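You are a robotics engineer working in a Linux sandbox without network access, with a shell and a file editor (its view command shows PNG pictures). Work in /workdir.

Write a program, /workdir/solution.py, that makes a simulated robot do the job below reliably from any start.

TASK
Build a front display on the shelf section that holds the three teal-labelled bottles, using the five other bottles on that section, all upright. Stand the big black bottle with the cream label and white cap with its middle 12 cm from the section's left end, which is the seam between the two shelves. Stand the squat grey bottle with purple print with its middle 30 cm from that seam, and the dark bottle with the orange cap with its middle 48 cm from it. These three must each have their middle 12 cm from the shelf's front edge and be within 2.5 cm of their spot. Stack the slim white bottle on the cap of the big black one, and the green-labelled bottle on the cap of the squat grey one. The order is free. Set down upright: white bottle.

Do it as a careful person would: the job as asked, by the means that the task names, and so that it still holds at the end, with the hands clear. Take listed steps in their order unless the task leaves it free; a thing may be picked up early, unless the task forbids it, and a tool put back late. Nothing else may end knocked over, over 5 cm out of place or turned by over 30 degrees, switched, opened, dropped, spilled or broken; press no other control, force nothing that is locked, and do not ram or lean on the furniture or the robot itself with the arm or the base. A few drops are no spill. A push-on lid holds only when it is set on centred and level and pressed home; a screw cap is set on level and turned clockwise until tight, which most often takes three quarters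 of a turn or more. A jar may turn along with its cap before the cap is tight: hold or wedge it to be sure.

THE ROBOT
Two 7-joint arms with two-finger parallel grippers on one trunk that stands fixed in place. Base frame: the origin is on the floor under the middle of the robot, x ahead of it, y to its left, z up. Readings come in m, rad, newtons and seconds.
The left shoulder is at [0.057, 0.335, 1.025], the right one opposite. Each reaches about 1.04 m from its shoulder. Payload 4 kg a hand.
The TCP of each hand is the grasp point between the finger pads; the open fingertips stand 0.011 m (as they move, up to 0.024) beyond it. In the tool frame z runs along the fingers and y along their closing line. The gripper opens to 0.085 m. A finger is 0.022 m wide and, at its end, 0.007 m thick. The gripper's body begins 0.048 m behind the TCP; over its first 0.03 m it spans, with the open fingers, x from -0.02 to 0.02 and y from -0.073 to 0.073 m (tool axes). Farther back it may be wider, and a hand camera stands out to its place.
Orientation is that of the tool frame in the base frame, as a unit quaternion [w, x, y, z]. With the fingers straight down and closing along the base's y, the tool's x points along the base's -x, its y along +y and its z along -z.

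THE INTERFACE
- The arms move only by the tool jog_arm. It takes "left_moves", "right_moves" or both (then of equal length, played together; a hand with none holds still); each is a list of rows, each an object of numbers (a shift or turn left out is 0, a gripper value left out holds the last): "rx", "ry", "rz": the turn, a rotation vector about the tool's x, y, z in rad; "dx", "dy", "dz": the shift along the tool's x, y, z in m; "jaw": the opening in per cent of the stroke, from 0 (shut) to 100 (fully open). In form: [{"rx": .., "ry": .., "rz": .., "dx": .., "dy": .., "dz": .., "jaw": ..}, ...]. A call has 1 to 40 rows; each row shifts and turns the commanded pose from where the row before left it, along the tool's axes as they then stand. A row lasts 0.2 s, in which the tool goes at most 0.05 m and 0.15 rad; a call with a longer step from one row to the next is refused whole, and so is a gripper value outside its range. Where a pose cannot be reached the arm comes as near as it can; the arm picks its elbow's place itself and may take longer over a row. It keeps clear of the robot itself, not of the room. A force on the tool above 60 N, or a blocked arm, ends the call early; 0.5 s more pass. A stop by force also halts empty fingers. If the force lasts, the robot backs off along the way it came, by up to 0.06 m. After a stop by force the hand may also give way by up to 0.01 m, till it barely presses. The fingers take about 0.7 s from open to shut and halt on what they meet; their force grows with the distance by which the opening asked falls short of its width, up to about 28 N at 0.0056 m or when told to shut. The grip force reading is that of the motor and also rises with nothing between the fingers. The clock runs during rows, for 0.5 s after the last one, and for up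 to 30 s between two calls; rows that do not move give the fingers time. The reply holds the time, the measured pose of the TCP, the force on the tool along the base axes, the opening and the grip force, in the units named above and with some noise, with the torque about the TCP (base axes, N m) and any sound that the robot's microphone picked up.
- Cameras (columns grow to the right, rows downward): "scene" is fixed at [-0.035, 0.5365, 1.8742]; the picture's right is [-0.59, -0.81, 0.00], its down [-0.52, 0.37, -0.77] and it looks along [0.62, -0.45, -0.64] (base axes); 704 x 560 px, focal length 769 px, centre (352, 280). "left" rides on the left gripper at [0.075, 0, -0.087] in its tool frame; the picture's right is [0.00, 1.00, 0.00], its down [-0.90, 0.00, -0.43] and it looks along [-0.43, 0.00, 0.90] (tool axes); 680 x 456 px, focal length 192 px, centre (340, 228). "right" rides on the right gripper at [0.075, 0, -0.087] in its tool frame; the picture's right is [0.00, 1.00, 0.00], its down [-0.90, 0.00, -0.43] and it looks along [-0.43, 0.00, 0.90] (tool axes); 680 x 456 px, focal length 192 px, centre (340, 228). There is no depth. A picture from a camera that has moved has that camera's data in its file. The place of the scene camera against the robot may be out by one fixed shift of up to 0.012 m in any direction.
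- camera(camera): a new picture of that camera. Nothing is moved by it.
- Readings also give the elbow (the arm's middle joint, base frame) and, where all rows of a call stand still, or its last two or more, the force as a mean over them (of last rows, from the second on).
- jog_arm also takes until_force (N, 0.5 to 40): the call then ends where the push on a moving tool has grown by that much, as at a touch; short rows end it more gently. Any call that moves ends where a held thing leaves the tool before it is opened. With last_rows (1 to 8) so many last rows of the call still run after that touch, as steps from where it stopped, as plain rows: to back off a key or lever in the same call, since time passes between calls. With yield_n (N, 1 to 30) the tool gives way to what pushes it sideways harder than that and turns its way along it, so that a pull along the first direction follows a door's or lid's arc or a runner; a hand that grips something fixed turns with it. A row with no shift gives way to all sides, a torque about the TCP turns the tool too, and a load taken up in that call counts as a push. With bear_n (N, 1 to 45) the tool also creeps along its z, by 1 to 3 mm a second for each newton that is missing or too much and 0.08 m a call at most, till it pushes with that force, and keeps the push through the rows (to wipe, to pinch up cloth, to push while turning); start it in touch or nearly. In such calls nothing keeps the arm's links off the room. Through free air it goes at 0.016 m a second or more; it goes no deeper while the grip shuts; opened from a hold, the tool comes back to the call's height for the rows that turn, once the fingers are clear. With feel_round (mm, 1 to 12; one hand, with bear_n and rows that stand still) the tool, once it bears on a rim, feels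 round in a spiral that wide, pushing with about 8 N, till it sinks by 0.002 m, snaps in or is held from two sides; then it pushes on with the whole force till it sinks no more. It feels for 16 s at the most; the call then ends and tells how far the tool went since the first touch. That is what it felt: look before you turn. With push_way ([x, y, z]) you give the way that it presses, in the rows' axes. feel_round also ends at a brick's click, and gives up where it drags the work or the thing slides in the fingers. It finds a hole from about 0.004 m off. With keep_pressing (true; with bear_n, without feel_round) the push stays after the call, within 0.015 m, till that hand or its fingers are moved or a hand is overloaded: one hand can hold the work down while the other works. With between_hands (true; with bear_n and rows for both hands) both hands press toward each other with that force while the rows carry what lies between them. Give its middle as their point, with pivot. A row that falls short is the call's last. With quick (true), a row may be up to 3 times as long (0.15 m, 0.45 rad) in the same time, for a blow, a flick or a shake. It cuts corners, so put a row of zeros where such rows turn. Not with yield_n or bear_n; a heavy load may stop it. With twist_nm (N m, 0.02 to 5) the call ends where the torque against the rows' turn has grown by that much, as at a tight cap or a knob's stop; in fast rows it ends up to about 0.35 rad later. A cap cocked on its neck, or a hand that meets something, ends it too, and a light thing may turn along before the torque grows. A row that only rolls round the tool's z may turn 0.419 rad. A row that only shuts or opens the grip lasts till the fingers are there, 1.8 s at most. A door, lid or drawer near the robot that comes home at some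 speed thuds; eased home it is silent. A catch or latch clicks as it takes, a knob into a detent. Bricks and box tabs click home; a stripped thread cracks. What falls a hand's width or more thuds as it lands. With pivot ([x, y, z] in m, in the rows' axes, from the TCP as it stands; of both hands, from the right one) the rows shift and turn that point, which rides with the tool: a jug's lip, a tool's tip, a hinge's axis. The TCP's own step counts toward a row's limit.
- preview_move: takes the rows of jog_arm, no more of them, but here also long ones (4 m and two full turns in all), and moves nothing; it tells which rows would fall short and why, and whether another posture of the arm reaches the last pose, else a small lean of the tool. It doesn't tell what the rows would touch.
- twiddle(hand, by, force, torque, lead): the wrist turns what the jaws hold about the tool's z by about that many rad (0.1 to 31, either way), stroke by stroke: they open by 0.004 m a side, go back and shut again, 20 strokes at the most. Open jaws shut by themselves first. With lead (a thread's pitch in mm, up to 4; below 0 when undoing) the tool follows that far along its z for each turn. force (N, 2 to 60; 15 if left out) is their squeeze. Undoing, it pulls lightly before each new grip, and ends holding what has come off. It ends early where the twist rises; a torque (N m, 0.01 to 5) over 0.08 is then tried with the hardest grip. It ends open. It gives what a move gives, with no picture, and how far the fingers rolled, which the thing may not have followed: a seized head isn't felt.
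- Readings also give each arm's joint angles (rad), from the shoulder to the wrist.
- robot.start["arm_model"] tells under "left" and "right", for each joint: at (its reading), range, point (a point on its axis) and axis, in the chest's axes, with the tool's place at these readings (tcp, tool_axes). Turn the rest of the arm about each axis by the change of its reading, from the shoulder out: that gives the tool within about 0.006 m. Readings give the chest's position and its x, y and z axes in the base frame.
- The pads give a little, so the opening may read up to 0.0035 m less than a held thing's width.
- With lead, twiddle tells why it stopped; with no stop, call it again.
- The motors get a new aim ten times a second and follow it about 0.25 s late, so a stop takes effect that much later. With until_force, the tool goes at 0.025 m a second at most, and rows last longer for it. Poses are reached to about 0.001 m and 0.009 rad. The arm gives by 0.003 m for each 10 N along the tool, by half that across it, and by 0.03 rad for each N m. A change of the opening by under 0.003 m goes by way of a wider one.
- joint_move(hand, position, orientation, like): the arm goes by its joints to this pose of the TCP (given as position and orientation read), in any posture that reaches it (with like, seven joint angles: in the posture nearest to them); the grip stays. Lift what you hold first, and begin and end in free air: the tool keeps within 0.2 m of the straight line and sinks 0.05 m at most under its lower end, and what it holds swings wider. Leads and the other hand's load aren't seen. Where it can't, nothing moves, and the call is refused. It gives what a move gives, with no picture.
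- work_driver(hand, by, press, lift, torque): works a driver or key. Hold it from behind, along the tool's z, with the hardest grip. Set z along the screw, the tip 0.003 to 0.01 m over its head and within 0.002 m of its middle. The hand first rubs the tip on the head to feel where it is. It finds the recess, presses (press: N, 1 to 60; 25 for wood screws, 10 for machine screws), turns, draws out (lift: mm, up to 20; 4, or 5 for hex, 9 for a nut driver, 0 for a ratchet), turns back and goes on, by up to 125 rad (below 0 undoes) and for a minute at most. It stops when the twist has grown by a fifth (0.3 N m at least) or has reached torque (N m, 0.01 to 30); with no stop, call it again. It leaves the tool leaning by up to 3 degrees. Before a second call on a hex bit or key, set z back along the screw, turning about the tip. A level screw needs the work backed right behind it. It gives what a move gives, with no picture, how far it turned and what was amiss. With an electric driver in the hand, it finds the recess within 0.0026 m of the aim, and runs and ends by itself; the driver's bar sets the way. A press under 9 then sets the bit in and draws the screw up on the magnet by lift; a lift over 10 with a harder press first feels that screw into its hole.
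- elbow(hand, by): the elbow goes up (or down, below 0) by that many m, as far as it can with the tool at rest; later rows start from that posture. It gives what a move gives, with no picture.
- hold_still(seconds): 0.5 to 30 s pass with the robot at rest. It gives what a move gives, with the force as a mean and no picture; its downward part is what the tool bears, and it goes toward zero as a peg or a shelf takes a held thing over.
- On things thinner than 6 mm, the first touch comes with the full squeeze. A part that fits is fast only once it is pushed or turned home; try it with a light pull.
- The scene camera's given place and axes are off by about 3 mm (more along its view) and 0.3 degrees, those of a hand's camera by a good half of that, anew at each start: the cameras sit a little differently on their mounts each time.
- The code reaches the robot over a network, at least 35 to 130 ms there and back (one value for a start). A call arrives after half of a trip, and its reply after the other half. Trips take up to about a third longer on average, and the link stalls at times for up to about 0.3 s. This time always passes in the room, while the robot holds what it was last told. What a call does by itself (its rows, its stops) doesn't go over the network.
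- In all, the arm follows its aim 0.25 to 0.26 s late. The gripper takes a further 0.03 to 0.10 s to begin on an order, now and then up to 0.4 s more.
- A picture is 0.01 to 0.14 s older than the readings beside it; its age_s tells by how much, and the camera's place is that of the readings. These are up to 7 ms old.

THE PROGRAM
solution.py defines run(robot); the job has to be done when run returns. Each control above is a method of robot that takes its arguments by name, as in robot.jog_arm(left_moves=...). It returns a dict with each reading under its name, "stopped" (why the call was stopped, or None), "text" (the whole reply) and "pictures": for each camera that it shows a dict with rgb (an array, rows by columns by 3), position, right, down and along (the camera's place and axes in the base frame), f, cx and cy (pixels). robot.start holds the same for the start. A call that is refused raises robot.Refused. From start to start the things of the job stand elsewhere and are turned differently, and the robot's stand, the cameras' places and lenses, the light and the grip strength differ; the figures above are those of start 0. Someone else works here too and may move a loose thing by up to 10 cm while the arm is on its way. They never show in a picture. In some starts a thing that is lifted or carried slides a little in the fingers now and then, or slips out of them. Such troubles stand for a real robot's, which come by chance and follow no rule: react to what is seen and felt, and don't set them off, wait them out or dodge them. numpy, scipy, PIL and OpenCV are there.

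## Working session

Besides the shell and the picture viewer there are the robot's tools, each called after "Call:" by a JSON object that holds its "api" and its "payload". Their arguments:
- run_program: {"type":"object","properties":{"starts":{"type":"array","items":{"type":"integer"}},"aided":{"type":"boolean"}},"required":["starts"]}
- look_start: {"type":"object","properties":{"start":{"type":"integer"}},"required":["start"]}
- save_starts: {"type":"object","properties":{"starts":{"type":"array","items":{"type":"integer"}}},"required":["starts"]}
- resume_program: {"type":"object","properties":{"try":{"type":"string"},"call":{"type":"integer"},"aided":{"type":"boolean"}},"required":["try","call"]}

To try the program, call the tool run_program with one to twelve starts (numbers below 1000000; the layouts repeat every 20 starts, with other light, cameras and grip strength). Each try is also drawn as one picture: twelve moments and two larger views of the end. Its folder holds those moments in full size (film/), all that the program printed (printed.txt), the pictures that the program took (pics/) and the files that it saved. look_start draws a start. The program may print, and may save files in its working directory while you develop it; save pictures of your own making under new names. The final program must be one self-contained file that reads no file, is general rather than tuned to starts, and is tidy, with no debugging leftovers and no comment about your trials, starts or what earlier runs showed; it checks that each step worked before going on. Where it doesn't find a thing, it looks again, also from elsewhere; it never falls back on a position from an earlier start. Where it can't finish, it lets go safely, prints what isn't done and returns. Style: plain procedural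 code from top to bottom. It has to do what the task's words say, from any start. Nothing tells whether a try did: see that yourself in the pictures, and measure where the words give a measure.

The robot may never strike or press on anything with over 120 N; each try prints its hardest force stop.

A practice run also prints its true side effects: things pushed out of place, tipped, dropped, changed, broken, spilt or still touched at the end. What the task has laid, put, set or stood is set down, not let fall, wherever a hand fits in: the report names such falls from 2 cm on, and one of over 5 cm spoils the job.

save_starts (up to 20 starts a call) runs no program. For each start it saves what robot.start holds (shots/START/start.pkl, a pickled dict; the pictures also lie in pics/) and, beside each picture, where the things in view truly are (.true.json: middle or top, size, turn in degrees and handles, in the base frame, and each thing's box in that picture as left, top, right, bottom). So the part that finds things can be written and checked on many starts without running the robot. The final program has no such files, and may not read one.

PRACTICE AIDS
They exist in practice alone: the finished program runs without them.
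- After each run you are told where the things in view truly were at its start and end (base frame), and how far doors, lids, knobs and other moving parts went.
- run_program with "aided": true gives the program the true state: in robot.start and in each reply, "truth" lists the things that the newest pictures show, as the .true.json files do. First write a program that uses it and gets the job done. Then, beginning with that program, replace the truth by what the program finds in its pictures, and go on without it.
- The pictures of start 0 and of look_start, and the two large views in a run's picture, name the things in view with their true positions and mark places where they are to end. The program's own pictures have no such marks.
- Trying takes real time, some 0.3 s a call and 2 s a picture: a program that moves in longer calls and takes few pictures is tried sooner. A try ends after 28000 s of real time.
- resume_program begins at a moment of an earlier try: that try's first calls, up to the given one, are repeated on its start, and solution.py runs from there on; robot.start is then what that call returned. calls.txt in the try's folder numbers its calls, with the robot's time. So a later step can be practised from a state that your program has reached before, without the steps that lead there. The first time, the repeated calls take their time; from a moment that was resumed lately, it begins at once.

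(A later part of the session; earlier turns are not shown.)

View /workdir/runs/015_start520111/film.png

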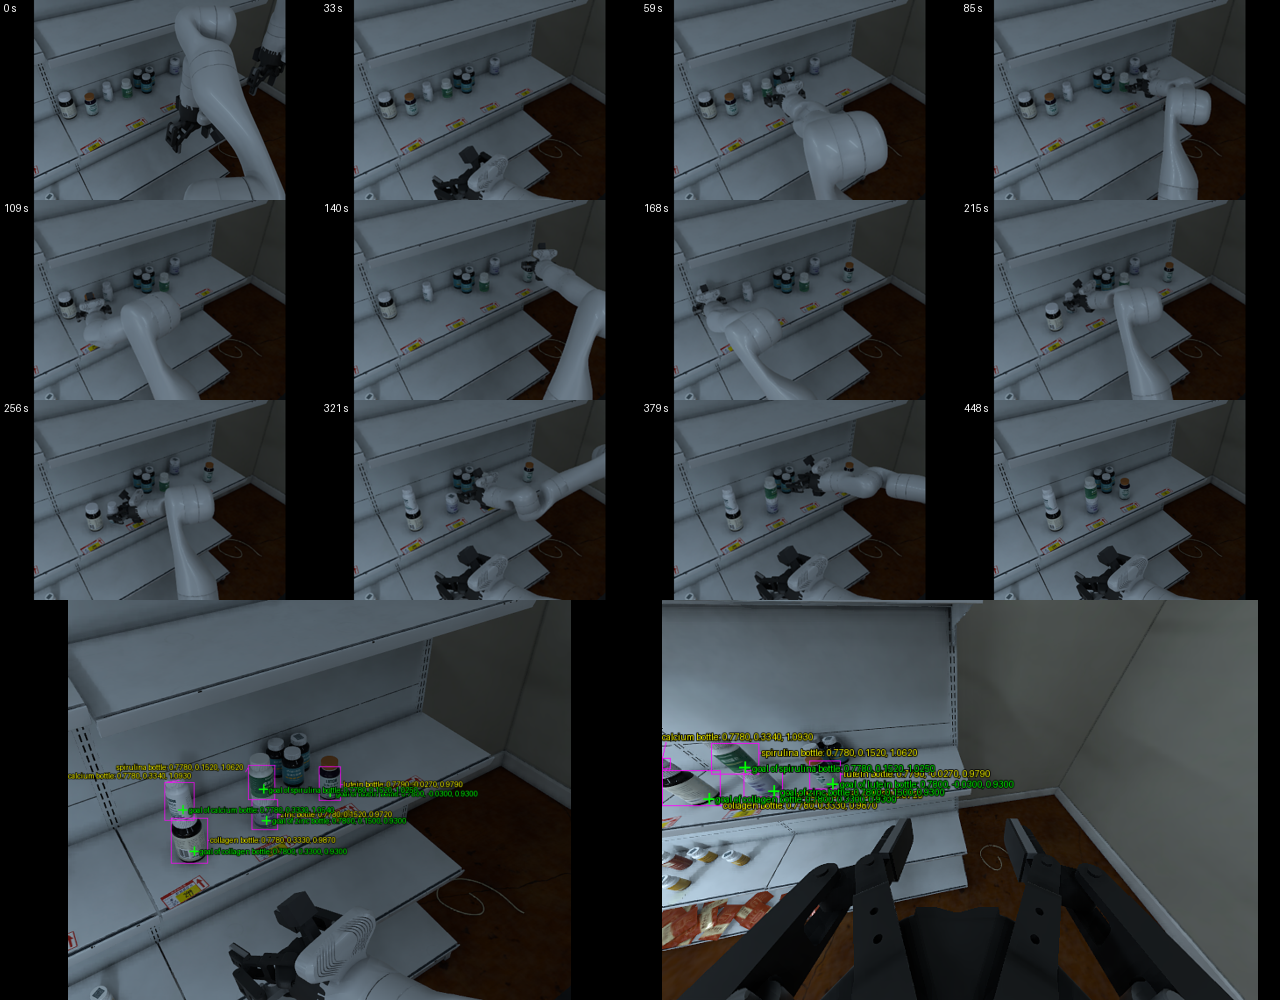

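```bash
cd /workdir && cmp solution.py runs/016_start800909/solution.py && cmp solution.py runs/015_start510010/solution.py && echo same && grep -c -i -E "truth|DEV\[|pickle|stress" solution.py
```

```text
same
0
```

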